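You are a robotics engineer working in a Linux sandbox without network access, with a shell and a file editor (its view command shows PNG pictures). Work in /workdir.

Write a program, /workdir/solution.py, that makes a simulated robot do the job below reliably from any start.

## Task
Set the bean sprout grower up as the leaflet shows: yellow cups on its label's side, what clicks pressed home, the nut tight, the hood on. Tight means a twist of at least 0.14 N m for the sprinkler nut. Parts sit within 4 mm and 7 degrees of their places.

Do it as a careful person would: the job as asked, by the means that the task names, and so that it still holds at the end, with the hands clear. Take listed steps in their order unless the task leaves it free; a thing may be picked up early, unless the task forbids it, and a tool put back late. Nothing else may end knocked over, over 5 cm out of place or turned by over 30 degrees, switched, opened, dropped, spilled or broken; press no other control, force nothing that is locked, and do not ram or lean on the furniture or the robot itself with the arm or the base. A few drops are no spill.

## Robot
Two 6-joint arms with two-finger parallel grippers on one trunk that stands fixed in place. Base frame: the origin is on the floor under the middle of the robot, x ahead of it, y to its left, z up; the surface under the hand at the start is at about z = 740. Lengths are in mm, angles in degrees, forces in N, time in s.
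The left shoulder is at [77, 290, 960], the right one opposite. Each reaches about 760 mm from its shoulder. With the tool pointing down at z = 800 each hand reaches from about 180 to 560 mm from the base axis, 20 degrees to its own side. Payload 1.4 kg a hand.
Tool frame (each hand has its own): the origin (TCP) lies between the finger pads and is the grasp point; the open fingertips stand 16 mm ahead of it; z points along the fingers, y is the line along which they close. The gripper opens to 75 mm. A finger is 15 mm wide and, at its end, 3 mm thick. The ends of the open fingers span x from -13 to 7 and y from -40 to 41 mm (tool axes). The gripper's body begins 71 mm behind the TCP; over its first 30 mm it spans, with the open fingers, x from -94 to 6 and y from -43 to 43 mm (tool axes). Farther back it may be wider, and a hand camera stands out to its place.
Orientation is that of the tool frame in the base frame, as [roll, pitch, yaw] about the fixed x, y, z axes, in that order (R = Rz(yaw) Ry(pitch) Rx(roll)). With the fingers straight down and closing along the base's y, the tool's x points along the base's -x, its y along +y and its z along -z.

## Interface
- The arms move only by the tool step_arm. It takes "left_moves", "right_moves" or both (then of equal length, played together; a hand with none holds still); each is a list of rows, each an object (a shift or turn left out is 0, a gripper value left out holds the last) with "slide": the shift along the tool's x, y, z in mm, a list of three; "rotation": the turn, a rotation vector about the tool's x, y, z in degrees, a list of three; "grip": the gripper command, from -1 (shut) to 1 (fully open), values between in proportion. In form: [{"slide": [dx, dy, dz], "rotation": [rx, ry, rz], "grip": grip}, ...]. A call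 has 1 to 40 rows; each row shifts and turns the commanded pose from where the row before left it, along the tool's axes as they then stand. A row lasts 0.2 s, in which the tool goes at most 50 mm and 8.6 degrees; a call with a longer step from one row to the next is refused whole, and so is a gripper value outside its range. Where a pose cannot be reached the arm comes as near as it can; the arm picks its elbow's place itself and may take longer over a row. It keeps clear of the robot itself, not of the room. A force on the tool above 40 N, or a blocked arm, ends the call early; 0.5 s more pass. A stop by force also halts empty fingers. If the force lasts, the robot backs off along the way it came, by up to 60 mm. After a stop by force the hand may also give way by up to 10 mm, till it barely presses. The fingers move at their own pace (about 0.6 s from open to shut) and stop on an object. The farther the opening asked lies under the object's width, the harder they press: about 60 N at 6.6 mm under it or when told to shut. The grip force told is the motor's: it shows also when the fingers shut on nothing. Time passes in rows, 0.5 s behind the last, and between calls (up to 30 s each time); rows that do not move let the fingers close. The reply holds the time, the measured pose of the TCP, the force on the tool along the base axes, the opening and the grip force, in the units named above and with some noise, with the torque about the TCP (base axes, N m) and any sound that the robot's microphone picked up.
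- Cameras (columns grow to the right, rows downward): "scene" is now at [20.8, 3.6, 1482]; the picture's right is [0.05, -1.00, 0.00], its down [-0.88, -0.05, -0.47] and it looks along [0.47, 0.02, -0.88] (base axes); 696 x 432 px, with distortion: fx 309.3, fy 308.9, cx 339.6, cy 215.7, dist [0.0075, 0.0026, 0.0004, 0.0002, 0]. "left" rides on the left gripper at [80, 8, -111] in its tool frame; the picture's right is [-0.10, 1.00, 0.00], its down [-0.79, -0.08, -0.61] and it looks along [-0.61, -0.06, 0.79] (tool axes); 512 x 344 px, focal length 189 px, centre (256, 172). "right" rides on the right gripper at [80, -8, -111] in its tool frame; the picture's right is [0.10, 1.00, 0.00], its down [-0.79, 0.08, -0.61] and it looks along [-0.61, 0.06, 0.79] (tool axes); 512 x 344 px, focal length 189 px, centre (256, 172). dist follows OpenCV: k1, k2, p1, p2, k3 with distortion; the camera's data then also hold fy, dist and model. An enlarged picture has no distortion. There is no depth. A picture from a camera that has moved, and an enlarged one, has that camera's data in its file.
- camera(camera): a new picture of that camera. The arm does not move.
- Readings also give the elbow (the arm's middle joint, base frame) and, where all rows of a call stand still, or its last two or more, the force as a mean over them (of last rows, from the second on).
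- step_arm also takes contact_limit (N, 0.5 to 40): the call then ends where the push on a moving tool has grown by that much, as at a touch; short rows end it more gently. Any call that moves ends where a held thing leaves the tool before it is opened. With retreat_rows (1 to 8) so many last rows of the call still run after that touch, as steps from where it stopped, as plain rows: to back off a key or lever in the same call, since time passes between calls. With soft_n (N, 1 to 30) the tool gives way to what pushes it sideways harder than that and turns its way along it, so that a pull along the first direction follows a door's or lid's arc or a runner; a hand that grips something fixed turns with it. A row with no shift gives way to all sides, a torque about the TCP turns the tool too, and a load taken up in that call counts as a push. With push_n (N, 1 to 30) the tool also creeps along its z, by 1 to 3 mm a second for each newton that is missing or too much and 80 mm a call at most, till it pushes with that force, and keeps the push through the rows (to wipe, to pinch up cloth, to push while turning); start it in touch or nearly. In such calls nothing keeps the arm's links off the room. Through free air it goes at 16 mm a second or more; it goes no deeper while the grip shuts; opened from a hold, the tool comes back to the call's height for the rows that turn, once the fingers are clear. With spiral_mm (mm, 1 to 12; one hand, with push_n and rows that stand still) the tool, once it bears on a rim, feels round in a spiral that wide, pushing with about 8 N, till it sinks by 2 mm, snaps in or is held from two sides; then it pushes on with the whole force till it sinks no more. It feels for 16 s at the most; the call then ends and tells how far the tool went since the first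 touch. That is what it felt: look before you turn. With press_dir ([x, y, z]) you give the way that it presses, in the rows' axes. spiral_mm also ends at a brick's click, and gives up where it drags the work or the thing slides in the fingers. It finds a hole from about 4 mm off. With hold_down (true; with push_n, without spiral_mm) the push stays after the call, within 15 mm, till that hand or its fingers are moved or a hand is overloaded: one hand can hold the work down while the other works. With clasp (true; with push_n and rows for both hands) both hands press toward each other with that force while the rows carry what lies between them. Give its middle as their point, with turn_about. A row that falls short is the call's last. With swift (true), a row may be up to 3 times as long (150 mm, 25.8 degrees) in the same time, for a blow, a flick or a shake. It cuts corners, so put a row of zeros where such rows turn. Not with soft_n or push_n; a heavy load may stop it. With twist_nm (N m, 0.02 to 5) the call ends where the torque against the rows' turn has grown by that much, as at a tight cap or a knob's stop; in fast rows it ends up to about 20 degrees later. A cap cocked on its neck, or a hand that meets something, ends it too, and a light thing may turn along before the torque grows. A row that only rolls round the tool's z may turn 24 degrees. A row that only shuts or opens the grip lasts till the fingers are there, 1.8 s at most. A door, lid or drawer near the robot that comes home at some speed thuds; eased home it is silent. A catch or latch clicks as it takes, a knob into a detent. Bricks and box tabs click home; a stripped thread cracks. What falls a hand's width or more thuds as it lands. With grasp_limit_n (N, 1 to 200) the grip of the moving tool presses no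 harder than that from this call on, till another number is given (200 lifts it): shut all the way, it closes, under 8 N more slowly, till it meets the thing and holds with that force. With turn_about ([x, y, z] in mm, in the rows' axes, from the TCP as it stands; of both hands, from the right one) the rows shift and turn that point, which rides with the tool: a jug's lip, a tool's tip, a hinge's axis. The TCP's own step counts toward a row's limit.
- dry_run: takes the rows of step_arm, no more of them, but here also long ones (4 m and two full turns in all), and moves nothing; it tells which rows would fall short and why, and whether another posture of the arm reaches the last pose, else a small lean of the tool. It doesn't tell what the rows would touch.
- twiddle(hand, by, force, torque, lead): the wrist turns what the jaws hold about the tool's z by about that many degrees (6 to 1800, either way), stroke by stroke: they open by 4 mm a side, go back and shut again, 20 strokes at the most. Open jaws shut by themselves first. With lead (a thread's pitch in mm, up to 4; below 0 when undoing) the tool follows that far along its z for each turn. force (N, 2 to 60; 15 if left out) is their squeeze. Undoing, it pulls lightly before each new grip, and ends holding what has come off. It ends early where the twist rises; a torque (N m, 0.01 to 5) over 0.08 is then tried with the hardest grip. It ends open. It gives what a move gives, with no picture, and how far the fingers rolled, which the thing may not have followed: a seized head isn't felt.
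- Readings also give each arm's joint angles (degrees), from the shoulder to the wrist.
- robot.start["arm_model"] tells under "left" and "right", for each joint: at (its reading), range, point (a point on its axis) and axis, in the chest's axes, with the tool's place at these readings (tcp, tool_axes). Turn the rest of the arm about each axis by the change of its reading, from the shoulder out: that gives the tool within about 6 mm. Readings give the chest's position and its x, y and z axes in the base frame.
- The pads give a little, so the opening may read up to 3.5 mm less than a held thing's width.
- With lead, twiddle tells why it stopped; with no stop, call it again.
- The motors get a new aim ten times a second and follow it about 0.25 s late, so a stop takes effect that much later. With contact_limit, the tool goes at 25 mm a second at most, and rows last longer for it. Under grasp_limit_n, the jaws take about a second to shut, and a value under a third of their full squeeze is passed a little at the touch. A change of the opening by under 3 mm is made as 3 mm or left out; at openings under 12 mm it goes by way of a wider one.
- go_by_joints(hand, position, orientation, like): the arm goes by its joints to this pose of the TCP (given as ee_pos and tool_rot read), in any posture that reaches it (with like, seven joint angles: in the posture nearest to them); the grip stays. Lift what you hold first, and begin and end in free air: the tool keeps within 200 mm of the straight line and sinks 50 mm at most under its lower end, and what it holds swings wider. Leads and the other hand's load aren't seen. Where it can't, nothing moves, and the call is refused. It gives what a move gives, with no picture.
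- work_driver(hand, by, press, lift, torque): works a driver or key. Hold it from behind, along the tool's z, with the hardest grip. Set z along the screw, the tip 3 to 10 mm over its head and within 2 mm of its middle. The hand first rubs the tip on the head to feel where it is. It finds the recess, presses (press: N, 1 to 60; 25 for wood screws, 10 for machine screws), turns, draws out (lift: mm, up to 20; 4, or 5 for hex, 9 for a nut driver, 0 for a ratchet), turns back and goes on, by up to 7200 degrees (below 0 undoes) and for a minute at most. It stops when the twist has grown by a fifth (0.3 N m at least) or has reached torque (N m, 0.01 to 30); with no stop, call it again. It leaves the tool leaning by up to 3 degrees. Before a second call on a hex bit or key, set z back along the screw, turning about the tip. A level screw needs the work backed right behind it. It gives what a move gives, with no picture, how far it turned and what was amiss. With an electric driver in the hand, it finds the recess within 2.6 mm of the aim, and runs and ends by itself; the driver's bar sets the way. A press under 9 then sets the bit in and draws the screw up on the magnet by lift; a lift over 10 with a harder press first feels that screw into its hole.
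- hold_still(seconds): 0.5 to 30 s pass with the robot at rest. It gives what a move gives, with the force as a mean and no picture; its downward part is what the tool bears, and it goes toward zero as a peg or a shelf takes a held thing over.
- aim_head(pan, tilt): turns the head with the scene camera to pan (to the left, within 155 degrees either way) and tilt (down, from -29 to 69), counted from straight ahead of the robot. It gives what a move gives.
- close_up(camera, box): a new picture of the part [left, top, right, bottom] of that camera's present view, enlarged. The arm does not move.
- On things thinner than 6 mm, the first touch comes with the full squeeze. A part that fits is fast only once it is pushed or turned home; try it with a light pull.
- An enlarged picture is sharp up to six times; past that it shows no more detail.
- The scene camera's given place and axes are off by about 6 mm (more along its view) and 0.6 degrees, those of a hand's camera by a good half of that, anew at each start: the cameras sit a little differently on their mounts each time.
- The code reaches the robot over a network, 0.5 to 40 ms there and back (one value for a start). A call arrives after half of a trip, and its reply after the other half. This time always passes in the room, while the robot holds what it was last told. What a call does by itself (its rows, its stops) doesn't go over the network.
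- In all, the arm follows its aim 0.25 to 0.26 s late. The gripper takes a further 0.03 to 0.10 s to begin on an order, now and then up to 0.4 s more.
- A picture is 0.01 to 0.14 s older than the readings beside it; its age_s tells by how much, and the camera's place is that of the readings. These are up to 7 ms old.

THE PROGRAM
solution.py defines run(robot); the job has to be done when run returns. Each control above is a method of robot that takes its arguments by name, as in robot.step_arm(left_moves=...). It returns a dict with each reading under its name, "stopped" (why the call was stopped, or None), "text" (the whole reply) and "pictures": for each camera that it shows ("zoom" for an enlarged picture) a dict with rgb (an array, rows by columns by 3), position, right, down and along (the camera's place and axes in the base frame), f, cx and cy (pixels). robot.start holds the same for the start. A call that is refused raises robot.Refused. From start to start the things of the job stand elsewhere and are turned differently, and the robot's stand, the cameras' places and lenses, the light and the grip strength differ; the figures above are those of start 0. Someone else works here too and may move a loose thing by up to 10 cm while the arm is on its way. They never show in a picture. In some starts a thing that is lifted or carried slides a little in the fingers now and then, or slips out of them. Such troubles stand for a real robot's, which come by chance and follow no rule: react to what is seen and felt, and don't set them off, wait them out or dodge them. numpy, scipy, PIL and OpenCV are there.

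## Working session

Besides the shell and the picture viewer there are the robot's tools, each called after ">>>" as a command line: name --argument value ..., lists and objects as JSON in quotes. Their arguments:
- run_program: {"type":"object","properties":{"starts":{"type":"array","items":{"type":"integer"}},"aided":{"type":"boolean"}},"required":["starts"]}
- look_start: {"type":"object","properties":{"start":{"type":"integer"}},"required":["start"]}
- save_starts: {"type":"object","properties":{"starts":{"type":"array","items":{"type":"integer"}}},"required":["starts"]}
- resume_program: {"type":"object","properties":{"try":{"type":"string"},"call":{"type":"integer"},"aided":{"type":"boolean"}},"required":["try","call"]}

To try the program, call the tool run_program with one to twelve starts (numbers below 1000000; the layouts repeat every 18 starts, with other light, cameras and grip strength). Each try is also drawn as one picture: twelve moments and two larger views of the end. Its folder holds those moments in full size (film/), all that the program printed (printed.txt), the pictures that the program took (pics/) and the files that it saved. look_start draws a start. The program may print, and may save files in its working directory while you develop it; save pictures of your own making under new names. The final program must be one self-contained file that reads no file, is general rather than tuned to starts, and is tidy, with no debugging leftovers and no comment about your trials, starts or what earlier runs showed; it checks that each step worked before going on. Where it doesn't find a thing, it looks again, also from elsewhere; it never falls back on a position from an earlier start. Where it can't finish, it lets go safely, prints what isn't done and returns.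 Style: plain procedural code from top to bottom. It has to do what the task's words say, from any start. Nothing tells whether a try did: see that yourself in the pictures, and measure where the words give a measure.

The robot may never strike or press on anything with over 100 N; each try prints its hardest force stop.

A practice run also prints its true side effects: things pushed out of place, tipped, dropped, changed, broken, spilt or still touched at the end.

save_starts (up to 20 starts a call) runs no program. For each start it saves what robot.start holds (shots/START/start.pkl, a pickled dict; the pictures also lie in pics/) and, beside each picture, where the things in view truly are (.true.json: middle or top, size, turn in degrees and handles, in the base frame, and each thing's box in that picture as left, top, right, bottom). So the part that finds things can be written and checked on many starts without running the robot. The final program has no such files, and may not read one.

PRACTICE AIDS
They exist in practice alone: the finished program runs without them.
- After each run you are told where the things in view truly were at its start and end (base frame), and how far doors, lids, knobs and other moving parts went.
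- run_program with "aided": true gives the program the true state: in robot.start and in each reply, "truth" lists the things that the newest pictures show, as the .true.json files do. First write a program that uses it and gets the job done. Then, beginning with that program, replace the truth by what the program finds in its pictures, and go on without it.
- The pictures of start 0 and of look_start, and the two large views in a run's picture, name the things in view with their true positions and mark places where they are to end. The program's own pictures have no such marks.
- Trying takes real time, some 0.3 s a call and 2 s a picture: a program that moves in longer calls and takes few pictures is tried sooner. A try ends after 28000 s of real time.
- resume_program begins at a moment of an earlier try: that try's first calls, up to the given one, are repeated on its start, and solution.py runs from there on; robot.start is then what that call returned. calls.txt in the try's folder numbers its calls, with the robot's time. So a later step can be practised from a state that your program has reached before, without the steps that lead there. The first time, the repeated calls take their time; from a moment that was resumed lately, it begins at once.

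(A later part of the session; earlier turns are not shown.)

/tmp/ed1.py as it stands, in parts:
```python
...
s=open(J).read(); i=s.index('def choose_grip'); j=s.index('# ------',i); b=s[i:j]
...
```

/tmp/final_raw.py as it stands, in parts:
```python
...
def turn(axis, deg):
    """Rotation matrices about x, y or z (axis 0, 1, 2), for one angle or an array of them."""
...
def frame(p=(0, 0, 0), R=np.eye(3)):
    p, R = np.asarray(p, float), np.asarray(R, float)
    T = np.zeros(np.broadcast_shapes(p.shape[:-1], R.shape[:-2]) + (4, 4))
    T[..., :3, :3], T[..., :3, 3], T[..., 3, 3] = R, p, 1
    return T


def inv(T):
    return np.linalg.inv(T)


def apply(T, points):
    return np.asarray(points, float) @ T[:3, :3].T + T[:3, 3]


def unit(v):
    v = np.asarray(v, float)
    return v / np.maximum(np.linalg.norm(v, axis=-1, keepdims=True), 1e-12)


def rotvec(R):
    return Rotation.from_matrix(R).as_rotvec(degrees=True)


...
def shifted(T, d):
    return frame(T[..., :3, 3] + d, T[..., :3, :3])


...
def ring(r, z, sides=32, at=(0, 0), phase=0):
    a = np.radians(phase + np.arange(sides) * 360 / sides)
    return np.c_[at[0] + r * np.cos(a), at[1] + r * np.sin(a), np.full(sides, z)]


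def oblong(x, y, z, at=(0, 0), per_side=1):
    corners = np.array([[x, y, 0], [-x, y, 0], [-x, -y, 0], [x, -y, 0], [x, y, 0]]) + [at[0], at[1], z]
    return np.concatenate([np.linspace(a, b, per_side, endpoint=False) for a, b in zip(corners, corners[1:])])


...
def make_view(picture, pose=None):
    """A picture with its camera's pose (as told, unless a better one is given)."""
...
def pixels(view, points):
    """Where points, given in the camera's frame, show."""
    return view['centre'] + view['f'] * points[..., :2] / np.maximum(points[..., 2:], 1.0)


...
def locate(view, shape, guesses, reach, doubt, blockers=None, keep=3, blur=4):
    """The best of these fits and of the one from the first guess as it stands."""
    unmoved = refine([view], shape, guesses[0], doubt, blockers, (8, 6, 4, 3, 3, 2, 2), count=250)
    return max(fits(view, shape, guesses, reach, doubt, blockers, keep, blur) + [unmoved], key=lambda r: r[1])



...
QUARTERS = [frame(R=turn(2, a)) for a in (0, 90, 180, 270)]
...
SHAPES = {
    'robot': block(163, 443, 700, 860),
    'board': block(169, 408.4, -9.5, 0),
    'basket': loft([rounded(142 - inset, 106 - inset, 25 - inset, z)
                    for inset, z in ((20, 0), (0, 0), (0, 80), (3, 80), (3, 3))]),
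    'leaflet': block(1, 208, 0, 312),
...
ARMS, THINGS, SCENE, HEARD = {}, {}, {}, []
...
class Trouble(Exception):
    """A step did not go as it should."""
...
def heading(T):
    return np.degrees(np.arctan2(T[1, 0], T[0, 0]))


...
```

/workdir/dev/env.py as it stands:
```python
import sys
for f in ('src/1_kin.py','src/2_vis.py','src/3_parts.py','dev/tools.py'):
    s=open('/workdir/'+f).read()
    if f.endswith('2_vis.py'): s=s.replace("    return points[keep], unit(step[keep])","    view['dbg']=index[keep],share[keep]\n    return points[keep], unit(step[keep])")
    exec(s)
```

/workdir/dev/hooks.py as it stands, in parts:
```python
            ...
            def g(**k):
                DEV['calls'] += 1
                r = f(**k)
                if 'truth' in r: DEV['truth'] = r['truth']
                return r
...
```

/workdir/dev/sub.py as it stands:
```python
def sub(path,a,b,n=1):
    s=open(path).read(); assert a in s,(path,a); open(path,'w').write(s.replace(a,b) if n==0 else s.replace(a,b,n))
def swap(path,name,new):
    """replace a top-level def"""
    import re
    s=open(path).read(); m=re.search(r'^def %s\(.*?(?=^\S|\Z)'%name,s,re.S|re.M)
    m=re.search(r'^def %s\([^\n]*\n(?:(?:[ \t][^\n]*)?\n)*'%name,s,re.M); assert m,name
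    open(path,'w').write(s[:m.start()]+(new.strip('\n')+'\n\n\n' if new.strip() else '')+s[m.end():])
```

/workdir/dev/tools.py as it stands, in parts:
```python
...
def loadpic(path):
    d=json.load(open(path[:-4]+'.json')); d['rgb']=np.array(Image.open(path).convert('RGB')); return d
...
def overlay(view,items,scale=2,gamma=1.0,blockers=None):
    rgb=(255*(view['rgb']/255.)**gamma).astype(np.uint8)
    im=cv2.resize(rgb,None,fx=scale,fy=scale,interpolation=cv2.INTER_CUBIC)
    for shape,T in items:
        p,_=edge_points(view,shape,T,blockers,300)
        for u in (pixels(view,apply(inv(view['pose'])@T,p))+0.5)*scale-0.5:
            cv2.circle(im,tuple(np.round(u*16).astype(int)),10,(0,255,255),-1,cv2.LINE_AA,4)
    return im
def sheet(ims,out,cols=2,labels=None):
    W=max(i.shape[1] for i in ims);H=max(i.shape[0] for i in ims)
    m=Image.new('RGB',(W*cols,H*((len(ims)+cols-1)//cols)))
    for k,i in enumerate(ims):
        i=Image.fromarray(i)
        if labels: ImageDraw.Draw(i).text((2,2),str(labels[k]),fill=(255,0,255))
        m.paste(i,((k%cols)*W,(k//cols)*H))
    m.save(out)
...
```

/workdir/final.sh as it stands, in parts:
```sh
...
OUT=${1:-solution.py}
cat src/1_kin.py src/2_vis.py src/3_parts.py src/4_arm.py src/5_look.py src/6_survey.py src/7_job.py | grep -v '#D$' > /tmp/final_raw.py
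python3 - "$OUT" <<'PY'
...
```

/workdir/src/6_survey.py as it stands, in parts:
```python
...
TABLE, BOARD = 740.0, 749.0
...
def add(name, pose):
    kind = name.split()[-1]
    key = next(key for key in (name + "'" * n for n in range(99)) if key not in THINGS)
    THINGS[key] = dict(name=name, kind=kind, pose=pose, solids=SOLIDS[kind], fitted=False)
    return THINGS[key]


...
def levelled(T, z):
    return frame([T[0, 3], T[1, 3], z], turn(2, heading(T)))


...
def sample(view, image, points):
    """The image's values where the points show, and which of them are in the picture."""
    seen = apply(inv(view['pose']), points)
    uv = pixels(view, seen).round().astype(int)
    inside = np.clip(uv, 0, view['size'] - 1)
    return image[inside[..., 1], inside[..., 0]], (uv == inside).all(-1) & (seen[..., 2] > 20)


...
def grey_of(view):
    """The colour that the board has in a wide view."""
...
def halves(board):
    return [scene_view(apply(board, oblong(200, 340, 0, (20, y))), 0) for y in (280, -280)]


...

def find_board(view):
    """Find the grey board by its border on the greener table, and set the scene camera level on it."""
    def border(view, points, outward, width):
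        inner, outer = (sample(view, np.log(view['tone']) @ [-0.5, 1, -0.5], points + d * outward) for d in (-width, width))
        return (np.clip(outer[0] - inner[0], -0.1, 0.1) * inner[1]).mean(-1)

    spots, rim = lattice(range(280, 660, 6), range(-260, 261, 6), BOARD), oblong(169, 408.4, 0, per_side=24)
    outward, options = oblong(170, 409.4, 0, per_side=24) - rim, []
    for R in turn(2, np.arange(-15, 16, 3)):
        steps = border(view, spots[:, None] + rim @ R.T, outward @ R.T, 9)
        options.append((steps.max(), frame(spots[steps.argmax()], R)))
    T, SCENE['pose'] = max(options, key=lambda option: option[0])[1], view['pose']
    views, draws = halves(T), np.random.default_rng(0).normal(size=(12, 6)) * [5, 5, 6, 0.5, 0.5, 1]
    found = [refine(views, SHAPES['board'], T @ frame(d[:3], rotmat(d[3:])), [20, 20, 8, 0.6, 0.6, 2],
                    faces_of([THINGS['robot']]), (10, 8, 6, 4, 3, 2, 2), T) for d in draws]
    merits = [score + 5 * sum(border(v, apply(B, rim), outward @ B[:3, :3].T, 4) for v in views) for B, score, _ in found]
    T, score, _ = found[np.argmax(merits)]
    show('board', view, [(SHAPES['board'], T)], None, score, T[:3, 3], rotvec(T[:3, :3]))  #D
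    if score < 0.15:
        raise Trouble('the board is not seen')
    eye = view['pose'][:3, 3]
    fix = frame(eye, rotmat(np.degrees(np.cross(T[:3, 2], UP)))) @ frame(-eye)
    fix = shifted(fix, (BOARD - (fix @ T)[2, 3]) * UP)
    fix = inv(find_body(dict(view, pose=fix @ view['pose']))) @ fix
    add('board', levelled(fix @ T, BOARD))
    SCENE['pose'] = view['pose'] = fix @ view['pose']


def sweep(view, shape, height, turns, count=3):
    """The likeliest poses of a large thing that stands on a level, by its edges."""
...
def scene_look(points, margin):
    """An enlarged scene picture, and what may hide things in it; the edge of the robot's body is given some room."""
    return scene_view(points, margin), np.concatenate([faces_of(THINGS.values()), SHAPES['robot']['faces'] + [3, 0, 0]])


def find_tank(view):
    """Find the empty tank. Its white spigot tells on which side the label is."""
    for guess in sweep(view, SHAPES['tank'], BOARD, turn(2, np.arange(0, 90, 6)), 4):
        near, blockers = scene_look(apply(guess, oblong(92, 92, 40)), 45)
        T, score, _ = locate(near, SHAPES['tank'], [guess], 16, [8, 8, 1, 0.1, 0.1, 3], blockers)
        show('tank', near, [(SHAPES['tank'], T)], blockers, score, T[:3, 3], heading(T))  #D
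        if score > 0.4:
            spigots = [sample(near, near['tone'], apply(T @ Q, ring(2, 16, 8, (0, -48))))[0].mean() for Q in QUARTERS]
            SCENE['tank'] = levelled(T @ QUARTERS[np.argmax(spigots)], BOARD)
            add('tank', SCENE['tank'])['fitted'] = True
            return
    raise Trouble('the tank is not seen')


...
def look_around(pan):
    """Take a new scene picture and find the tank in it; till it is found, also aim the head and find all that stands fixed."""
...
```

```bash
cd /workdir && ls runs/052_start146/pics | sort -n | grep png | head -10; head -c 600 runs/052_start146/pics/$(ls runs/052_start146/pics | sort -n | grep json | sed -n 4p); echo; head -8 runs/052_start146/calls.txt | cut -c1-200; sed -n 60,200p dev/tools.py | grep -A22 'def loadfits'; for d in runs/0[345]*; do [ -f $d/trace.txt ] && grep -q -m1 'v001 board' $d/trace.txt && echo -n "${d#runs/} "; done
```

```text
000_left.png
000_right.png
000_scene.png
010_scene.png
011_zoom.png
012_zoom.png
013_zoom.png
015_zoom.png
016_zoom.png
017_zoom.png
{"position": [32.0, -0.0, 1484.1], "right": [-0.0013, -1.0, 0.0], "down": [-0.8289, 0.0011, -0.5594], "along": [0.5594, -0.0007, -0.8289], "f": 284.4, "cx": 339.6, "cy": 215.7, "fy": 284.1, "dist": [0.0075, 0.0026, 0.0004, 0.0002, 0], "model": "radial", "age_s": 0.101}
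1 1.1 s hold_still
2 1.8 s go_by_joints
3 4.9 s step_arm
4 5.9 s hold_still
5 6.6 s go_by_joints
6 10.6 s step_arm
7 11.7 s aim_head
8 11.7 s camera
def loadfits(run):
    """fits of a run, each with its view"""
    F=[];f=open(run+'/fits.pkl','rb')
    while True:
        try: F.append(pickle.load(f))
        except EOFError: break
    calls=[int(l.split()[0]) for l in open(run+'/calls.txt') if l.split() and l.split()[-1]=='close_up']
    files=sorted(glob.glob(run+'/pics/*_zoom.png'),key=lambda f:int(os.path.basename(f).split('_')[0]))
    m=dict(zip(calls[::-1],files[::-1]))
    for e in F:
        c=max(k for k in m if k<=e['call']); e['file']=m[c]
    return {e['n']:e for e in F}
def fitview(e):
    return make_view(loadpic(e['file']),e['pose'])
037_start0 037_start16 037_start2 037_start4 037_start6 037_start9 040_start20 040_start21 040_start22 040_start24 040_start26 040_start28 040_start30 040_start31 040_start32 040_start33 040_start34 040_start35 041_start37 041_start39 041_start41 041_start42 041_start43 041_start44 041_start46 041_start47 041_start48 041_start51 041_start52 041_start53 044_start54 044_start56 044_start57 044_start60 044_start62 044_start63 044_start64 044_start66 044_start67 044_start69 044_start70 044_start71 047_start73 047_start74 047_start75 047_start76 047_start77 047_start78 047_start79 047_start81 047_start83 047_start86 047_start87 047_start93 050_start100 050_start102 050_start103 050_start104 050_start106 050_start107 050_start108 050_start111 050_start94 050_start96 050_start97 050_start98 052_start113 052_start117 052_start119 052_start123 052_start127 052_start128 052_start131 052_start135 052_start137 052_start141 052_start145 052_start146 
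```

```bash
cd /workdir && cat > dev/c8.py <<'EOF'
exec(open('/workdir/dev/env.py').read())
for f in ('4_arm','5_look','6_survey'): exec(open('/workdir/src/%s.py'%f).read())
if os.environ.get('X'): exec(open(os.environ['X']).read())
DEV={}; LOG=[]
def show(tag,view,items,blockers,score,*more): LOG.append((tag,score,items[0][1],view))
def order(*a,**k): pass
ARMS['left']=None
TANK={0:(480,0),5:(480,0),1:(430,0),3:(430,0),8:(430,0),13:(430,0),2:(430,50),4:(430,100),6:(580,0),7:(480,-50),12:(480,-50),14:(480,-50),9:(430,-100),10:(530,0),11:(530,0),15:(530,-50),16:(530,50),17:(530,50)}
def pics(run):
    fs=sorted((f for f in glob.glob(run+'/pics/*.png') if not os.path.basename(f).startswith('000')),key=lambda f:int(os.path.basename(f).split('_')[0]))
    return [loadpic(f) for f in fs[:5]]
def scene_view(points,margin):
    best=None
    for p in PICS[1:]:
        v=dict(f=p['f'],centre=np.array([p['cx'],p['cy']]),size=np.array(p['rgb'].shape[1::-1]))
        uv=pixels(v,apply(inv(SCENE['pose']),points))
        if (margin==0)!=(p['f']<900): continue
        key=-np.abs(uv.mean(0)-v['size']/2).sum()
        if best is None or key>best[0]: best=key,p
    return make_view(best[1],SCENE['pose'])
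class R:
    def camera(self,camera): return dict(pictures=dict(scene=PICS[0]))
find_furniture=lambda v:None
runs=[d for d in sorted(glob.glob('runs/0[45]*_start*')) if os.path.exists(d+'/trace.txt') and 'v001 board' in open(d+'/trace.txt').read(3000)]
if len(sys.argv)>1: runs=runs[int(sys.argv[1])::int(sys.argv[2])] if len(sys.argv)>2 else [r for r in runs if sys.argv[1] in r]
for run in runs:
    PICS=pics(run); THINGS.clear(); SCENE.clear(); SCENE['robot']=R(); LOG.clear(); s=int(run.split('start')[1])
    add('robot',frame()); add('table',frame([500,0,TABLE]))
    try: look_around(0)
    except Trouble as t: print(run,t); continue
    T=THINGS['tank']['pose']; near,bl=scene_look(apply(T,oblong(92,92,40)),45); eye=SCENE['pose'][:3,3]; u=unit(T[:3,3]-eye)
    s0=locate(near,SHAPES['tank'],[T],3,[2,2,0.3,.1,.1,1],bl)[1]
    F,sc,_=locate(near,SHAPES['tank'],[shifted(T,d*u) for d in range(-36,37,6)],8,[12,12,12,.1,.1,2],bl,13)
    told=make_view(PICS[0])['pose']; B=THINGS['board']['pose']
    print(run[5:].ljust(13),'L%-2d'%(s%18),'tank err',(T[:2,3]-TANK[s%18]).round(1),'b-t',(T[:2,3]-B[:2,3]-[60,0]).round(1),'sc %.2f free %.2f dz %5.1f'%(s0,sc,F[2,3]-BOARD),'cam',(eye-told[:3,3]).round(0),rotvec(SCENE['pose'][:3,:3]@told[:3,:3].T).round(1),'bs %.2f'%[l[1] for l in LOG if l[0]=='board'][-1],flush=True)
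EOF
export OMP_NUM_THREADS=1 OPENBLAS_NUM_THREADS=1; time (python3 dev/c8.py 0 2 > /tmp/c0.txt 2>&1 & python3 dev/c8.py 1 2 > /tmp/c1.txt 2>&1; wait); sort /tmp/c0.txt /tmp/c1.txt | sed -E 's/ +/ /g; s/\[ /[/g' > /tmp/cal_old.txt; cat /tmp/cal_old.txt
```

```text
040_start20 L2 tank err [0.9 -2.1] b-t [-0.2 1.3] sc 0.67 free 0.87 dz -0.3 cam [6. 0. -3.] [0.1 -0. 0.6] bs 0.63
040_start21 L3 tank err [0.8 8.9] b-t [-0. 0.9] sc 0.65 free 0.64 dz -1.7 cam [9. 0. -6.] [0.1 -0.1 0. ] bs 0.65
040_start22 L4 tank err [1.4 1.6] b-t [-0.1 0.6] sc 0.71 free 0.84 dz -7.5 cam [6. -0. -7.] [0.1 -0. -0.4] bs 0.67
040_start24 L6 tank err [0.8 -0.6] b-t [0.3 -1.5] sc 0.53 free 0.54 dz -30.2 cam [-8. -0. 4.] [-0.2 -0.6 -0.2] bs 0.74
040_start26 L8 tank err [1.1 0.5] b-t [-0.2 1.5] sc 0.64 free 0.84 dz -0.5 cam [3. -0. -7.] [-0.1 -0.5 -0. ] bs 0.62
040_start28 L10 tank err [-0.1 -1.7] b-t [-0.6 1.2] sc 0.65 free 0.72 dz -1.1 cam [-6. -0. 3.] [-0.3 0.6 -0.5] bs 0.75
040_start30 L12 tank err [0.5 -1.1] b-t [0.2 0.4] sc 0.68 free 0.70 dz -0.7 cam [0. -0. 2.] [-0.1 0.2 -0. ] bs 0.73
040_start31 L13 tank err [1.6 14.2] b-t [-0. -1.3] sc 0.64 free 0.67 dz -0.5 cam [2. 0. -9.] [0.3 -0. 0.3] bs 0.66
040_start32 L14 tank err [0.1 -4.6] b-t [0.1 2. ] sc 0.59 free 0.62 dz -0.6 cam [9. -0. -1.] [-0.3 0.8 -0.3] bs 0.73
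040_start33 L15 tank err [-0.8 -3. ] b-t [-1.4 1.4] sc 0.65 free 0.72 dz -1.4 cam [-1. -1. 3.] [0.4 0.1 -1.4] bs 0.73
040_start34 L16 tank err [-0.3 -7.7] b-t [-0.7 1.5] sc 0.67 free 0.87 dz -2.8 cam [3. -0. 6.] [0.5 0.1 -0.7] bs 0.72
040_start35 L17 tank err [-0.2 -1. ] b-t [-0.6 1.4] sc 0.70 free 0.88 dz -2.6 cam [1. -1. 7.] [0.1 -0.1 -1. ] bs 0.70
041_start37 L1 tank err [1. -3.9] b-t [-0.2 1.7] sc 0.62 free 0.70 dz -2.0 cam [4. 0. 4.] [0.6 -0.1 0. ] bs 0.68
041_start39 L3 tank err [0.8 -3.2] b-t [-0. 1.] sc 0.64 free 0.85 dz -1.5 cam [8. 0. -2.] [-0.3 0.2 0.1] bs 0.66
041_start41 L5 tank err [-0.3 -0.4] b-t [-0.4 1.1] sc 0.66 free 0.79 dz -3.3 cam [-2. -0. 6.] [-0.3 0.4 -0.5] bs 0.72
041_start42 L6 tank err [1.1 0.1] b-t [0.6 -0. ] sc 0.59 free 0.74 dz -1.8 cam [-7. 0. -2.] [0.1 0.3 0.2] bs 0.71
041_start43 L7 tank err [0.3 3.4] b-t [0.2 1.4] sc 0.63 free 0.71 dz -1.9 cam [-6. -0. 7.] [-0. 0.5 -0.4] bs 0.71
041_start44 L8 tank err [0.8 -3.1] b-t [-0. 1.5] sc 0.62 free 0.73 dz -1.4 cam [1. -0. 2.] [0.4 -0.3 -0.3] bs 0.63
041_start46 L10 tank err [-1.1 -6. ] b-t [-1.5 1.6] sc 0.63 free 0.72 dz -1.5 cam [0. -0. 4.] [0.1 0. -0.2] bs 0.74
041_start47 L11 tank err [-0.3 -2.2] b-t [-0.7 1.4] sc 0.63 free 0.70 dz -2.9 cam [8. -0. -5.] [-0. 0.3 -0.1] bs 0.74
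041_start48 L12 tank err [0.6 -1. ] b-t [0.3 0.5] sc 0.63 free 0.66 dz -1.2 cam [-2. -0. 1.] [-0.4 -0. -0.4] bs 0.68
041_start51 L15 tank err [-0.4 -7.1] b-t [-0.6 1.6] sc 0.66 free 0.75 dz -2.6 cam [11. -0. -1.] [-0.2 -0.2 -0.6] bs 0.70
041_start52 L16 tank err [-0. 0.4] b-t [-0.6 1.5] sc 0.66 free 0.88 dz -2.5 cam [5. -0. 4.] [-0.2 -0.2 -0.2] bs 0.71
041_start53 L17 tank err [-0.1 -1. ] b-t [-0.5 1.4] sc 0.68 free 0.86 dz -2.5 cam [3. 0. 3.] [0.1 -0.1 0.2] bs 0.67
044_start54 L0 tank err [-0.1 -1.7] b-t [0.2 1.3] sc 0.65 free 0.81 dz -0.3 cam [6. 0. -2.] [-0.3 -0.4 0. ] bs 0.71
044_start56 L2 tank err [1.2 1.1] b-t [-0.2 1.3] sc 0.66 free 0.74 dz -37.0 cam [2. 1. 3.] [0.2 0. 1.2] bs 0.63
044_start57 L3 tank err [1.1 4.5] b-t [0.1 1.1] sc 0.63 free 0.67 dz -1.2 cam [8. 0. -4.] [-0. 0.1 0.2] bs 0.72
044_start60 L6 tank err [1.2 -7.9] b-t [0.6 1.3] sc 0.64 free 0.70 dz -30.4 cam [-2. -0. 4.] [-0.3 -0.1 -0.4] bs 0.71
044_start62 L8 tank err [0.9 -0.9] b-t [-0.2 1.6] sc 0.59 free 0.83 dz -1.8 cam [2. 0. -7.] [-0.3 0.1 0. ] bs 0.61
044_start63 L9 tank err [0.8 -1.3] b-t [-0.3 0.9] sc 0.67 free 0.88 dz -9.8 cam [2. -0. -2.] [-0.2 0.1 -0.1] bs 0.69
044_start64 L10 tank err [-0.3 -1.2] b-t [-0.6 1.7] sc 0.66 free 0.82 dz -1.8 cam [4. -0. -1.] [0.2 -0.6 -0.2] bs 0.72
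044_start66 L12 tank err [0.3 0.5] b-t [0.3 0.8] sc 0.62 free 0.66 dz -0.9 cam [3. 0. -7.] [-0.1 0.4 0.4] bs 0.70
044_start67 L13 tank err [1. -0.6] b-t [-1. -1.2] sc 0.63 free 0.77 dz -0.9 cam [-1. -0. -8.] [0.8 -0.1 -0.2] bs 0.69
044_start69 L15 tank err [1.2 -5.4] b-t [0.6 0.9] sc 0.69 free 0.97 dz -31.7 cam [10. -0. -9.] [-0. -0. -0.3] bs 0.73
044_start70 L16 tank err [-0.2 2.8] b-t [-0.3 0.5] sc 0.67 free 0.83 dz -2.7 cam [-5. 0. 9.] [0.2 -0. 0.2] bs 0.69
044_start71 L17 tank err [0. -0.3] b-t [-0.5 0.1] sc 0.69 free 0.84 dz -1.6 cam [15. -0. -3.] [-0.2 -0. -0.1] bs 0.70
047_start73 L1 tank err [1.2 2.1] b-t [-0.1 -0.1] sc 0.64 free 0.65 dz -0.4 cam [3. 0. -6.] [0.2 0.2 0.2] bs 0.72
047_start74 L2 tank err [0.9 -0.9] b-t [-0.2 1. ] sc 0.65 free 0.87 dz -2.7 cam [3. -0. 0.] [-0.5 -0.5 -0.3] bs 0.62
047_start75 L3 tank err [0.9 -3.5] b-t [-0.8 -0.6] sc 0.56 free 0.82 dz -3.3 cam [-6. -0. -1.] [0.1 -0.7 -0. ] bs 0.57
047_start76 L4 tank err [1.3 -1.7] b-t [-0.1 0.5] sc 0.69 free 0.92 dz -32.8 cam [6. -1. -5.] [0.6 0.4 -0.9] bs 0.65
047_start78 L6 tank err [-1.6 -1.9] b-t [-2.1 0.8] sc 0.63 free 0.73 dz -1.5 cam [-2. -0. -6.] [0.1 -0.8 -0.2] bs 0.69
047_start79 L7 tank err [-0.3 -6.1] b-t [-0.5 1.5] sc 0.63 free 0.70 dz -3.1 cam [3. 0. 6.] [-0.1 -0.6 0.2] bs 0.65
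047_start81 L9 tank err [0.6 -10.4] b-t [-0.5 2.8] sc 0.56 free 0.87 dz -9.0 cam [2. -0. 1.] [0.1 0.5 -0.2] bs 0.66
047_start83 L11 tank err [-0.3 2.6] b-t [-0.6 1.2] sc 0.65 free 0.72 dz -1.9 cam [2. -0. 12.] [-0.2 0.3 -0. ] bs 0.75
047_start86 L14 tank err [0.1 -3.6] b-t [0.1 2. ] sc 0.61 free 0.64 dz -3.4 cam [8. 0. 8.] [0.1 0.5 0.2] bs 0.77
047_start87 L15 tank err [-0.5 -3.9] b-t [-0.7 1.3] sc 0.66 free 0.80 dz -1.7 cam [-5. -0. 6.] [-0.1 -0.1 -0.1] bs 0.70
047_start93 L3 tank err [0.9 -1.2] b-t [-0.1 0.4] sc 0.68 free 0.72 dz -0.7 cam [5. -0. 5.] [-0.5 0.2 -0.3] bs 0.68
050_start100 L10 tank err [-0.5 0.9] b-t [-0.8 1. ] sc 0.61 free 0.78 dz -3.0 cam [-1. -0. 13.] [-0.4 -0.4 -0.3] bs 0.72
050_start102 L12 tank err [-0.2 -0.1] b-t [-0.5 0.9] sc 0.68 free 0.70 dz -2.0 cam [1. -0. -0.] [0.2 -0.1 -0.4] bs 0.72
050_start103 L13 tank err [1.2 -2. ] b-t [-1. -1.3] sc 0.62 free 0.77 dz -1.2 cam [-5. 0. 2.] [0.3 -0.2 0.1] bs 0.69
050_start104 L14 tank err [0. 1.7] b-t [-0.4 0.9] sc 0.63 free 0.72 dz -1.9 cam [0. 0. -3.] [-0.4 0.2 0.6] bs 0.73
050_start106 L16 tank err [-0.6 -2.1] b-t [-0.5 1.4] sc 0.66 free 0.86 dz -2.0 cam [-2. -0. 6.] [-0.4 -0.1 -0.3] bs 0.72
050_start107 L17 tank err [-0.3 -9.3] b-t [-0.4 0.6] sc 0.70 free 0.82 dz -0.8 cam [4. -0. -3.] [0.2 0.4 -0.5] bs 0.70
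050_start108 L0 tank err [-0.3 0.7] b-t [-0.4 1.2] sc 0.66 free 0.86 dz -2.8 cam [-2. 0. 3.] [-0.5 0.2 0.3] bs 0.65
050_start111 L3 tank err [1.2 -6.7] b-t [-0.2 0.8] sc 0.64 free 0.82 dz -1.0 cam [5. -0. -4.] [-0.2 0.1 -0.2] bs 0.62
050_start94 L4 tank err [1.3 4.2] b-t [-0.3 -1.9] sc 0.66 free 0.88 dz -2.2 cam [-2. 0. -5.] [0.5 -0.3 0.7] bs 0.68
050_start96 L6 tank err [1.2 -0.4] b-t [0.5 0.7] sc 0.62 free 0.79 dz -2.1 cam [7. -0. -8.] [0.1 -0.1 -0.3] bs 0.71
050_start97 L7 tank err [0.2 0.6] b-t [0.2 1.4] sc 0.63 free 0.67 dz -1.1 cam [-1. 0. -5.] [0.2 0.6 0. ] bs 0.70
050_start98 L8 tank err [0.7 -2.9] b-t [-0.2 1.8] sc 0.61 free 0.83 dz -1.5 cam [3. -0. 0.] [-0. 0.3 -0.8] bs 0.64
052_start113 L5 tank err [-0.2 0.6] b-t [-0. 1.7] sc 0.61 free 0.88 dz -1.6 cam [5. -0. 8.] [-0.3 0.2 -0.1] bs 0.69
052_start117 L9 tank err [1.2 2.2] b-t [-1.1 -2.6] sc 0.56 free 0.85 dz 2.0 cam [-5. -0. -0.] [-0.5 -1.2 -0.4] bs 0.77
052_start119 L11 tank err [-0.3 -5.8] b-t [-0.5 1.1] sc 0.67 free 0.79 dz -3.5 cam [10. -0. -2.] [-0.2 -0.5 -0. ] bs 0.75
052_start123 L15 tank err [-0.5 -10.2] b-t [-0.8 2.1] sc 0.65 free 0.76 dz -2.5 cam [-6. -0. 2.] [0.4 -0. -0. ] bs 0.69
052_start127 L1 tank err [-8.3 2.1] b-t [-9. -7.] sc 0.43 free 0.66 dz -19.6 cam [1. 1. -5.] [0.2 0. 1. ] bs 0.64
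052_start128 L2 tank err [1.1 -2.4] b-t [-0.1 1.1] sc 0.70 free 0.86 dz -1.0 cam [1. 0. 2.] [-0.4 0.3 0.4] bs 0.63
052_start131 L5 tank err [-0.2 -0.1] b-t [-0.5 1.3] sc 0.65 free 0.84 dz -2.6 cam [-2. 0. -1.] [-0.2 -0.2 0.5] bs 0.70
052_start135 L9 tank err [0.9 -3.8] b-t [-1.2 -1.6] sc 0.55 free 0.87 dz -32.6 cam [-4. -0. -15.] [0. 0.1 -0.2] bs 0.72
052_start137 L11 tank err [-0.8 -8.4] b-t [-1.4 1.3] sc 0.65 free 0.71 dz -1.6 cam [8. -0. -7.] [0.2 0.5 -0.2] bs 0.76
052_start141 L15 tank err [-0.2 0.3] b-t [-0.6 1.2] sc 0.67 free 0.67 dz -2.2 cam [5. -0. -3.] [0. -0.2 -0.1] bs 0.73
052_start145 L1 tank err [0.7 6.2] b-t [0.8 -0. ] sc 0.64 free 0.73 dz 0.2 cam [18. -0. -5.] [0.1 -0.5 -0.1] bs 0.49
052_start146 L2 tank err [-7.3 -6.1] b-t [-9.6 -8.8] sc 0.40 free 0.88 dz -30.7 cam [-10. -0. -10.] [-0.4 -0.7 -0.1] bs 0.58
runs/047_start77 the tank is not seen
real	2m21.869s
user	4m38.051s
sys	0m1.268s
```

```bash
cd /workdir && sed -i "s/near,bl=scene_look(apply(T,oblong(92,92,40)),45);/near,bl=scene_view(apply(T,oblong(92,92,40)),45),None;/" dev/c8.py && cat >> dev/c8.py <<'EOF'
    if os.environ.get('V'):
        hv=halves(B); IM=[overlay(near,[(SHAPES['tank'],T)],1,0.7),overlay(near,[(SHAPES['tank'],F)],1,0.7)]+[overlay(h,[(SHAPES['board'],B)],1,0.7) for h in hv]
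        print('  F',F[:3,3],'board',B[:3,3]); sheet(IM,'/tmp/m.png',2)
EOF
for s in 128 127 146; do V=1 python3 dev/c8.py 052_start$s; done
```

```text
052_start128  L2  tank err [ 1.1 -2.4] b-t [-0.1  1.1] sc 0.70 free 0.71 dz  -1.2 cam [1. 0. 2.] [-0.4  0.3  0.4] bs 0.63
  F [431.53  47.7  747.75] board [371.19  46.52 749.  ]
052_start127  L1  tank err [-8.3  2.1] b-t [-9. -7.] sc 0.45 free 0.65 dz -20.4 cam [ 1.  1. -5.] [0.2 0.  1. ] bs 0.64
  F [435.62  -0.79 728.64] board [370.69   9.15 749.  ]
052_start146  L2  tank err [-7.3 -6.1] b-t [-9.6 -8.8] sc 0.40 free 0.58 dz -23.6 cam [-10.  -0. -10.] [-0.4 -0.7 -0.1] bs 0.58
  F [438.46  42.23 725.38] board [372.27  52.71 749.  ]
```

View /tmp/m.png

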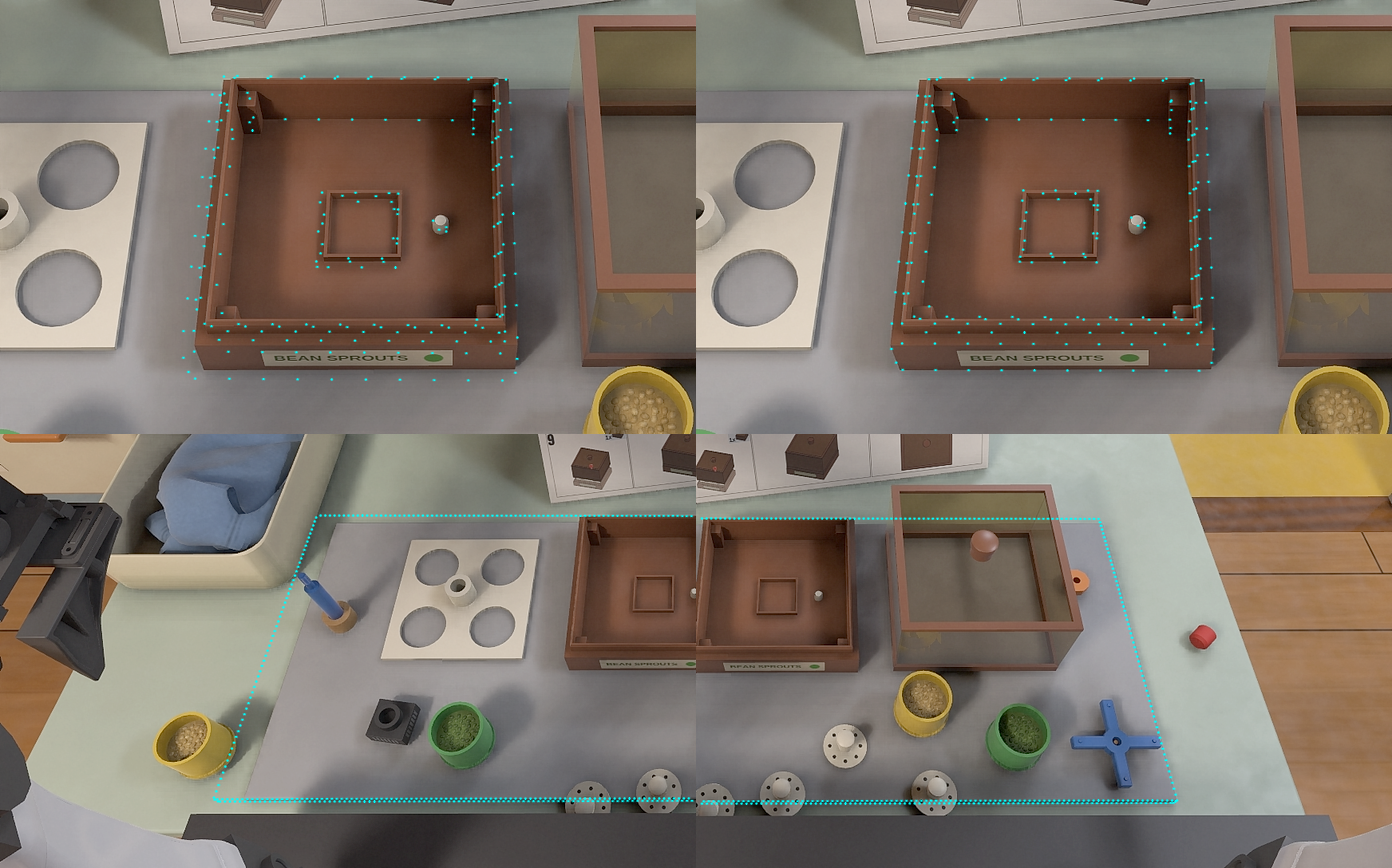

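```bash
cd /workdir && cat > /tmp/ed3.py <<'EOF'
exec(open('/workdir/dev/sub.py').read())
S='src/6_survey.py'
swap(S,'find_tank','''
def find_tank(view, depths, doubt):
    """The pose of the empty tank, sought at these distances along the line of sight from the board's level.

    Its white spigot tells on which side the label is."""
    for guess in sweep(view, SHAPES['tank'], BOARD, turn(2, np.arange(0, 90, 6)), 4):
        near, blockers = scene_look(apply(guess, oblong(92, 92, 40)), 45)
        guesses = shifted(guess, np.outer(depths, unit(guess[:3, 3] - view['pose'][:3, 3])))
        T, score, _ = locate(near, SHAPES['tank'], guesses, 16, doubt, blockers, len(depths))
        show('tank', near, [(SHAPES['tank'], T)], blockers, score, T[:3, 3], heading(T))  #D
        if score > 0.45:
            spigots = [sample(near, near['tone'], apply(T @ Q, ring(2, 16, 8, (0, -48))))[0].mean() for Q in QUARTERS]
            return T @ QUARTERS[np.argmax(spigots)]
    raise Trouble('the tank is not seen')
''')
sub(S,"""    find_board(view)
    find_furniture(view)
    view['grey'] = grey_of(view)
    find_tank(view)
""","""    # the camera's told place is worst along its view; the size at which the tank shows sets that right
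    SCENE['pose'] = view['pose']
    height = find_tank(view, range(-48, 49, 8), [12, 12, 12, 0.6, 0.6, 3])[2, 3]
    SCENE['pose'] = view['pose'] = shifted(view['pose'], view['pose'][:3, 2] * (BOARD - height) / view['pose'][2, 2])
    find_board(view)
    find_furniture(view)
    view['grey'] = grey_of(view)
    SCENE['tank'] = levelled(find_tank(view, [0, -4, 4], [8, 8, 1, 0.1, 0.1, 3]), BOARD)
    add('tank', SCENE['tank'])['fitted'] = True
""")
sub(S,"    T, SCENE['pose'] = max(options, key=lambda option: option[0])[1], view['pose']\n","    T = max(options, key=lambda option: option[0])[1]\n")
EOF
python3 /tmp/ed3.py; sed -i "s/'bs %.2f'%/'first %.2f %.0f'%[(l[1],l[2][2,3]-BOARD) for l in LOG if l[0]=='tank'][0],len(LOG),'bs %.2f'%/" dev/c8.py
export OMP_NUM_THREADS=1 OPENBLAS_NUM_THREADS=1; time (python3 dev/c8.py 0 2 > /tmp/c0.txt 2>&1 & python3 dev/c8.py 1 2 > /tmp/c1.txt 2>&1; wait); sort /tmp/c0.txt /tmp/c1.txt | sed -E 's/ +/ /g; s/\[ /[/g; s/_start/ /; s/tank err//; s/cam .*\] first/first/' > /tmp/cal_new.txt; cat /tmp/cal_new.txt
```

```text
040 20 L2  [2.3 -2.1] b-t [1.1 1.5] sc 0.70 free 0.70 dz -1.9 first 0.70 1 3 bs 0.63
040 21 L3  [2.1 8.5] b-t [1.4 1. ] sc 0.67 free 0.68 dz -2.1 first 0.68 3 3 bs 0.65
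040 22 L4  [1.4 1.7] b-t [-0.1 0.5] sc 0.70 free 0.71 dz -0.4 first 0.71 6 3 bs 0.67
040 24 L6  [1.6 -0.7] b-t [1.1 1. ] sc 0.61 free 0.62 dz -2.6 first 0.63 -19 3 bs 0.77
040 26 L8  [1.1 0.5] b-t [-0.2 1.5] sc 0.64 free 0.66 dz -1.3 first 0.66 1 3 bs 0.62
040 28 L10  [1.6 -1.8] b-t [1.1 1.1] sc 0.65 free 0.66 dz -1.3 first 0.65 2 3 bs 0.75
040 30 L12  [1.5 -1.1] b-t [1.2 0.2] sc 0.66 free 0.68 dz -1.8 first 0.68 -2 3 bs 0.73
040 31 L13  [1.6 14.4] b-t [-0. -1.3] sc 0.63 free 0.64 dz -0.4 first 0.67 8 3 bs 0.66
040 32 L14  [1.1 -4.6] b-t [1. 1.9] sc 0.61 free 0.63 dz -3.4 first 0.62 4 3 bs 0.73
040 33 L15  [1. -3.1] b-t [0.5 1.1] sc 0.63 free 0.65 dz -2.0 first 0.65 -4 3 bs 0.73
040 34 L16  [1.4 -7.6] b-t [1. 1.7] sc 0.66 free 0.67 dz -2.1 first 0.67 -7 3 bs 0.72
040 35 L17  [1.5 -0.9] b-t [1. 1.5] sc 0.69 free 0.69 dz -1.4 first 0.70 -9 3 bs 0.70
041 37 L1  [2.5 -4. ] b-t [1.3 1.5] sc 0.64 free 0.66 dz -1.8 first 0.66 -8 3 bs 0.69
041 39 L3  [2.2 -3.1] b-t [1.4 1.1] sc 0.65 free 0.66 dz -2.2 first 0.66 1 3 bs 0.66
041 41 L5  [1.2 -0.3] b-t [1.2 1.1] sc 0.69 free 0.70 dz -2.2 first 0.69 -5 3 bs 0.72
041 42 L6  [1.1 0.1] b-t [0.6 -0. ] sc 0.58 free 0.63 dz -2.3 first 0.64 3 3 bs 0.71
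041 43 L7  [1.3 3.3] b-t [1.1 1.3] sc 0.66 free 0.66 dz -2.1 first 0.65 -5 3 bs 0.71
041 44 L8  [2.2 -3.1] b-t [1.4 1.5] sc 0.64 free 0.65 dz -2.7 first 0.64 -7 3 bs 0.63
041 46 L10  [0.9 -6.1] b-t [0.5 1.3] sc 0.60 free 0.63 dz -1.6 first 0.63 -7 3 bs 0.74
041 47 L11  [1.5 -2.2] b-t [1.1 1.4] sc 0.64 free 0.65 dz -2.3 first 0.64 6 3 bs 0.74
041 48 L12  [1.5 -1. ] b-t [1.3 0.3] sc 0.65 free 0.65 dz -2.3 first 0.65 -4 3 bs 0.68
041 51 L15  [1.3 -7.3] b-t [1.1 1.3] sc 0.66 free 0.67 dz -1.7 first 0.68 -3 3 bs 0.70
041 52 L16  [1.7 0.4] b-t [1.1 1.5] sc 0.66 free 0.67 dz -2.1 first 0.67 -7 3 bs 0.71
044 54 L0  [0.9 -1.7] b-t [1.1 1.3] sc 0.68 free 0.68 dz -2.7 first 0.68 -6 3 bs 0.71
044 56 L2  [1.2 0.9] b-t [-0.2 1.3] sc 0.66 free 0.68 dz -1.4 first 0.69 -5 3 bs 0.61
044 57 L3  [2.4 4.4] b-t [1.5 1.1] sc 0.65 free 0.66 dz -2.0 first 0.67 3 3 bs 0.72
044 60 L6  [1.2 -7.7] b-t [0.6 1.3] sc 0.63 free 0.64 dz -1.3 first 0.64 -6 3 bs 0.72
044 62 L8  [2.4 -0.8] b-t [1.2 1.7] sc 0.63 free 0.64 dz -2.0 first 0.64 3 3 bs 0.61
044 63 L9  [0.8 -1.3] b-t [-0.3 0.8] sc 0.67 free 0.67 dz -0.7 first 0.68 2 3 bs 0.69
044 64 L10  [1.4 -1.3] b-t [1.1 1.6] sc 0.67 free 0.67 dz -2.0 first 0.67 -6 3 bs 0.72
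044 66 L12  [1.2 0.3] b-t [1.2 0.8] sc 0.62 free 0.64 dz -1.6 first 0.64 8 3 bs 0.70
044 67 L13  [2.4 -0.7] b-t [0.5 -1.1] sc 0.60 free 0.62 dz -1.6 first 0.66 5 3 bs 0.69
044 69 L15  [1.1 -5.5] b-t [0.6 0.9] sc 0.65 free 0.66 dz -0.9 first 0.66 8 3 bs 0.74
044 70 L16  [1.5 2.8] b-t [1.4 0.7] sc 0.66 free 0.66 dz -0.9 first 0.67 -10 3 bs 0.70
044 71 L17  [1.6 -0.1] b-t [1.2 0.3] sc 0.67 free 0.67 dz -0.7 first 0.68 -2 3 bs 0.70
047 73 L1  [1.2 2.1] b-t [-0.1 -0.1] sc 0.64 free 0.64 dz -0.2 first 0.66 6 3 bs 0.72
047 74 L2  [2.3 -0.3] b-t [1.1 1. ] sc 0.69 free 0.69 dz -2.2 first 0.69 -8 3 bs 0.64
047 75 L3  [2.2 -2.9] b-t [1.4 1.5] sc 0.64 free 0.66 dz -2.6 first 0.66 -10 3 bs 0.58
047 76 L4  [1.3 -1.8] b-t [-0.1 0.6] sc 0.70 free 0.70 dz -0.9 first 0.70 5 3 bs 0.65
047 77 L5  [1.4 4.7] b-t [1.2 1.4] sc 0.67 free 0.68 dz -2.2 first 0.68 -22 3 bs 0.72
047 78 L6  [0.8 -2.2] b-t [0.4 0.3] sc 0.62 free 0.67 dz -2.3 first 0.67 -5 3 bs 0.69
047 79 L7  [1.4 -6.1] b-t [1.1 1.2] sc 0.65 free 0.65 dz -1.5 first 0.65 -14 3 bs 0.65
047 81 L9  [2.3 -11.4] b-t [1.2 2. ] sc 0.57 free 0.58 dz -4.0 first 0.63 0 3 bs 0.66
047 83 L11  [1.3 2.6] b-t [1. 1.2] sc 0.65 free 0.65 dz -2.2 first 0.65 -11 3 bs 0.75
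047 86 L14  [1.1 -3.7] b-t [1.1 1.8] sc 0.64 free 0.66 dz -3.1 first 0.65 -7 3 bs 0.78
047 87 L15  [1.3 -4. ] b-t [1.1 1.1] sc 0.65 free 0.66 dz -1.2 first 0.65 -9 3 bs 0.70
047 93 L3  [0.9 -1.2] b-t [-0.1 0.4] sc 0.66 free 0.68 dz -1.1 first 0.67 -6 3 bs 0.67
050 100 L10  [1.3 0.7] b-t [1. 1.1] sc 0.62 free 0.65 dz -2.7 first 0.64 -19 3 bs 0.72
050 102 L12  [1.4 -0.3] b-t [1.1 0.7] sc 0.67 free 0.68 dz -0.5 first 0.68 -1 3 bs 0.72
050 103 L13  [2.7 -1.8] b-t [0.5 -1.2] sc 0.60 free 0.62 dz -2.0 first 0.68 -6 3 bs 0.69
050 104 L14  [1.6 1.6] b-t [1.2 0.8] sc 0.65 free 0.66 dz -1.8 first 0.65 1 3 bs 0.73
050 106 L16  [1.1 -1.9] b-t [1.1 1.5] sc 0.66 free 0.67 dz -2.2 first 0.69 -9 3 bs 0.72
050 107 L17  [1.3 -9.1] b-t [1.2 0.7] sc 0.68 free 0.69 dz -0.9 first 0.69 6 3 bs 0.70
050 108 L0  [1.3 0.8] b-t [1.2 1.2] sc 0.66 free 0.67 dz -2.8 first 0.67 -4 3 bs 0.65
050 111 L3  [2.5 -7.3] b-t [1.4 1. ] sc 0.64 free 0.65 dz -2.2 first 0.64 1 3 bs 0.63
050 94 L4  [1.3 4.2] b-t [-0.3 -1.9] sc 0.66 free 0.67 dz -0.8 first 0.70 1 3 bs 0.68
050 96 L6  [1.2 -0.4] b-t [0.5 0.7] sc 0.60 free 0.63 dz -2.3 first 0.64 5 3 bs 0.71
050 97 L7  [1.1 0.3] b-t [1.2 1.3] sc 0.65 free 0.67 dz -2.3 first 0.65 8 3 bs 0.70
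050 98 L8  [2.2 -2.6] b-t [1.2 1.8] sc 0.65 free 0.65 dz -1.9 first 0.65 1 3 bs 0.64
052 113 L5  [1.3 0.6] b-t [1.5 1.8] sc 0.65 free 0.67 dz -3.3 first 0.66 -9 3 bs 0.70
052 117 L9  [1.2 3.8] b-t [-0.6 0.4] sc 0.72 free 0.72 dz -0.0 first 0.72 -14 3 bs 0.67
052 119 L11  [1.4 -5.7] b-t [1.2 1.2] sc 0.65 free 0.67 dz -2.8 first 0.67 -5 3 bs 0.75
052 123 L15  [1.2 -10.3] b-t [0.9 1.9] sc 0.66 free 0.67 dz -2.3 first 0.67 -4 3 bs 0.69
052 127 L1  [3.4 1.9] b-t [1.1 -1.8] sc 0.60 free 0.59 dz -1.4 first 0.66 -16 3 bs 0.69
052 128 L2  [1.1 -2.4] b-t [-0.1 1.1] sc 0.70 free 0.71 dz -1.1 first 0.71 -1 3 bs 0.63
052 131 L5  [1.4 -0. ] b-t [1.1 1.3] sc 0.66 free 0.68 dz -2.3 first 0.68 -4 3 bs 0.70
052 135 L9  [0.7 -4.2] b-t [-0.3 1.4] sc 0.66 free 0.67 dz -1.4 first 0.68 11 3 bs 0.73
052 137 L11  [1.1 -8.7] b-t [0.5 1.1] sc 0.63 free 0.65 dz -1.5 first 0.65 9 3 bs 0.76
052 141 L15  [1.4 0. ] b-t [1.1 1. ] sc 0.64 free 0.65 dz -0.7 first 0.65 0 3 bs 0.73
052 145 L1  [2.1 6.4] b-t [2.2 0.1] sc 0.66 free 0.67 dz -2.2 first 0.67 -0 3 bs 0.49
052 146 L2  [2.1 -0.6] b-t [1.2 1.3] sc 0.69 free 0.70 dz -2.6 first 0.70 -20 3 bs 0.61
runs/041 53 the tank is not seen
real	3m2.479s
user	5m58.903s
sys	0m1.366s
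```

```bash
cd /workdir && cat > /tmp/x.py <<'EOF'
_fb=find_tank
def find_tank(view,depths,doubt):
    print([g[:3,3] for g in sweep(view, SHAPES['tank'], BOARD, turn(2, np.arange(0, 90, 6)), 4)])
    try: return _fb(view,depths,doubt)
    finally: print([(l[0],round(l[1],2),l[2][:3,3]) for l in LOG])
EOF
X=/tmp/x.py python3 dev/c8.py 041_start53; head -5 runs/041_start53/trace.txt | cut -c1-150
```

```text
[array([518.,  44., 749.]), array([ 566., -188.,  749.]), array([ 750., -196.,  749.]), array([ 502., -164.,  749.])]
[('tank', 0.33, array([549.54,  51.17, 709.93])), ('tank', 0.3, array([ 547.73, -183.11,  770.68])), ('tank', 0.23, array([ 745.57, -194.73,  757.62])), ('tank', 0.32, array([ 503.35, -166.75,  741.41]))]
runs/041_start53 the tank is not seen
[0 0s] ===== pump
[2 2s] travel left [ 230.  480. 1020.] len 272 lack 0.0
[5 7s] travel right [ 230. -480. 1020.] len 82 lack 0.0
[10 10s] v001 board 0.67 [466.62  44.68 745.42] [-0.13  0.09 -0.16]
[10 10s] v002 basket 0.67
```

```bash
cd /workdir && sed -i 's/print(\[g\[:3,3\] for g in/print([(g[:3,3],heading(g)) for g in/' /tmp/x.py && X=/tmp/x.py python3 dev/c8.py 041_start53 | head -1; python3 - <<'EOF'
exec(open('/workdir/dev/sub.py').read())
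sub('/workdir/src/6_survey.py',"""        guesses = shifted(guess, np.outer(depths, unit(guess[:3, 3] - view['pose'][:3, 3])))
        T, score, _ = locate(near, SHAPES['tank'], guesses, 16, doubt, blockers, len(depths))
""","""        guesses = shifted(guess, np.outer(depths, unit(guess[:3, 3] - view['pose'][:3, 3])))
        guesses = np.concatenate([guesses @ frame(R=turn(2, yaw)) for yaw in (0, -3, 3, -6, 6)])
        T, score, _ = locate(near, SHAPES['tank'], guesses, 25, doubt, blockers, len(depths))
""")
EOF
X=/tmp/x.py python3 dev/c8.py 041_start53
```

```text
[(array([518.,  44., 749.]), np.float64(84.0)), (array([ 566., -188.,  749.]), np.float64(0.0)), (array([ 750., -196.,  749.]), np.float64(84.0)), (array([ 502., -164.,  749.]), np.float64(0.0))]
[(array([518.,  44., 749.]), np.float64(84.0)), (array([ 566., -188.,  749.]), np.float64(0.0)), (array([ 750., -196.,  749.]), np.float64(84.0)), (array([ 502., -164.,  749.]), np.float64(0.0))]
[('tank', 0.68, array([527.89,  46.05, 743.18]))]
[(array([526.,  52., 749.]), np.float64(0.0)), (array([ 574., -188.,  749.]), np.float64(0.0)), (array([ 758., -196.,  749.]), np.float64(84.0)), (array([566.,  52., 749.]), np.float64(0.0))]
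[('tank', 0.68, array([527.89,  46.05, 743.18])), ('board', 0.67, array([462.73,  44.67, 751.15])), ('tank', 0.68, array([531.57,  49.2 , 747.03]))]
041_start53   L17 tank err [ 1.6 -0.8] b-t [1.2 1.6] sc 0.67 free 0.68 dz  -2.0 cam [3. 0. 3.] [ 0.1 -0.1  0.2] first 0.68 -6 3 bs 0.67
```

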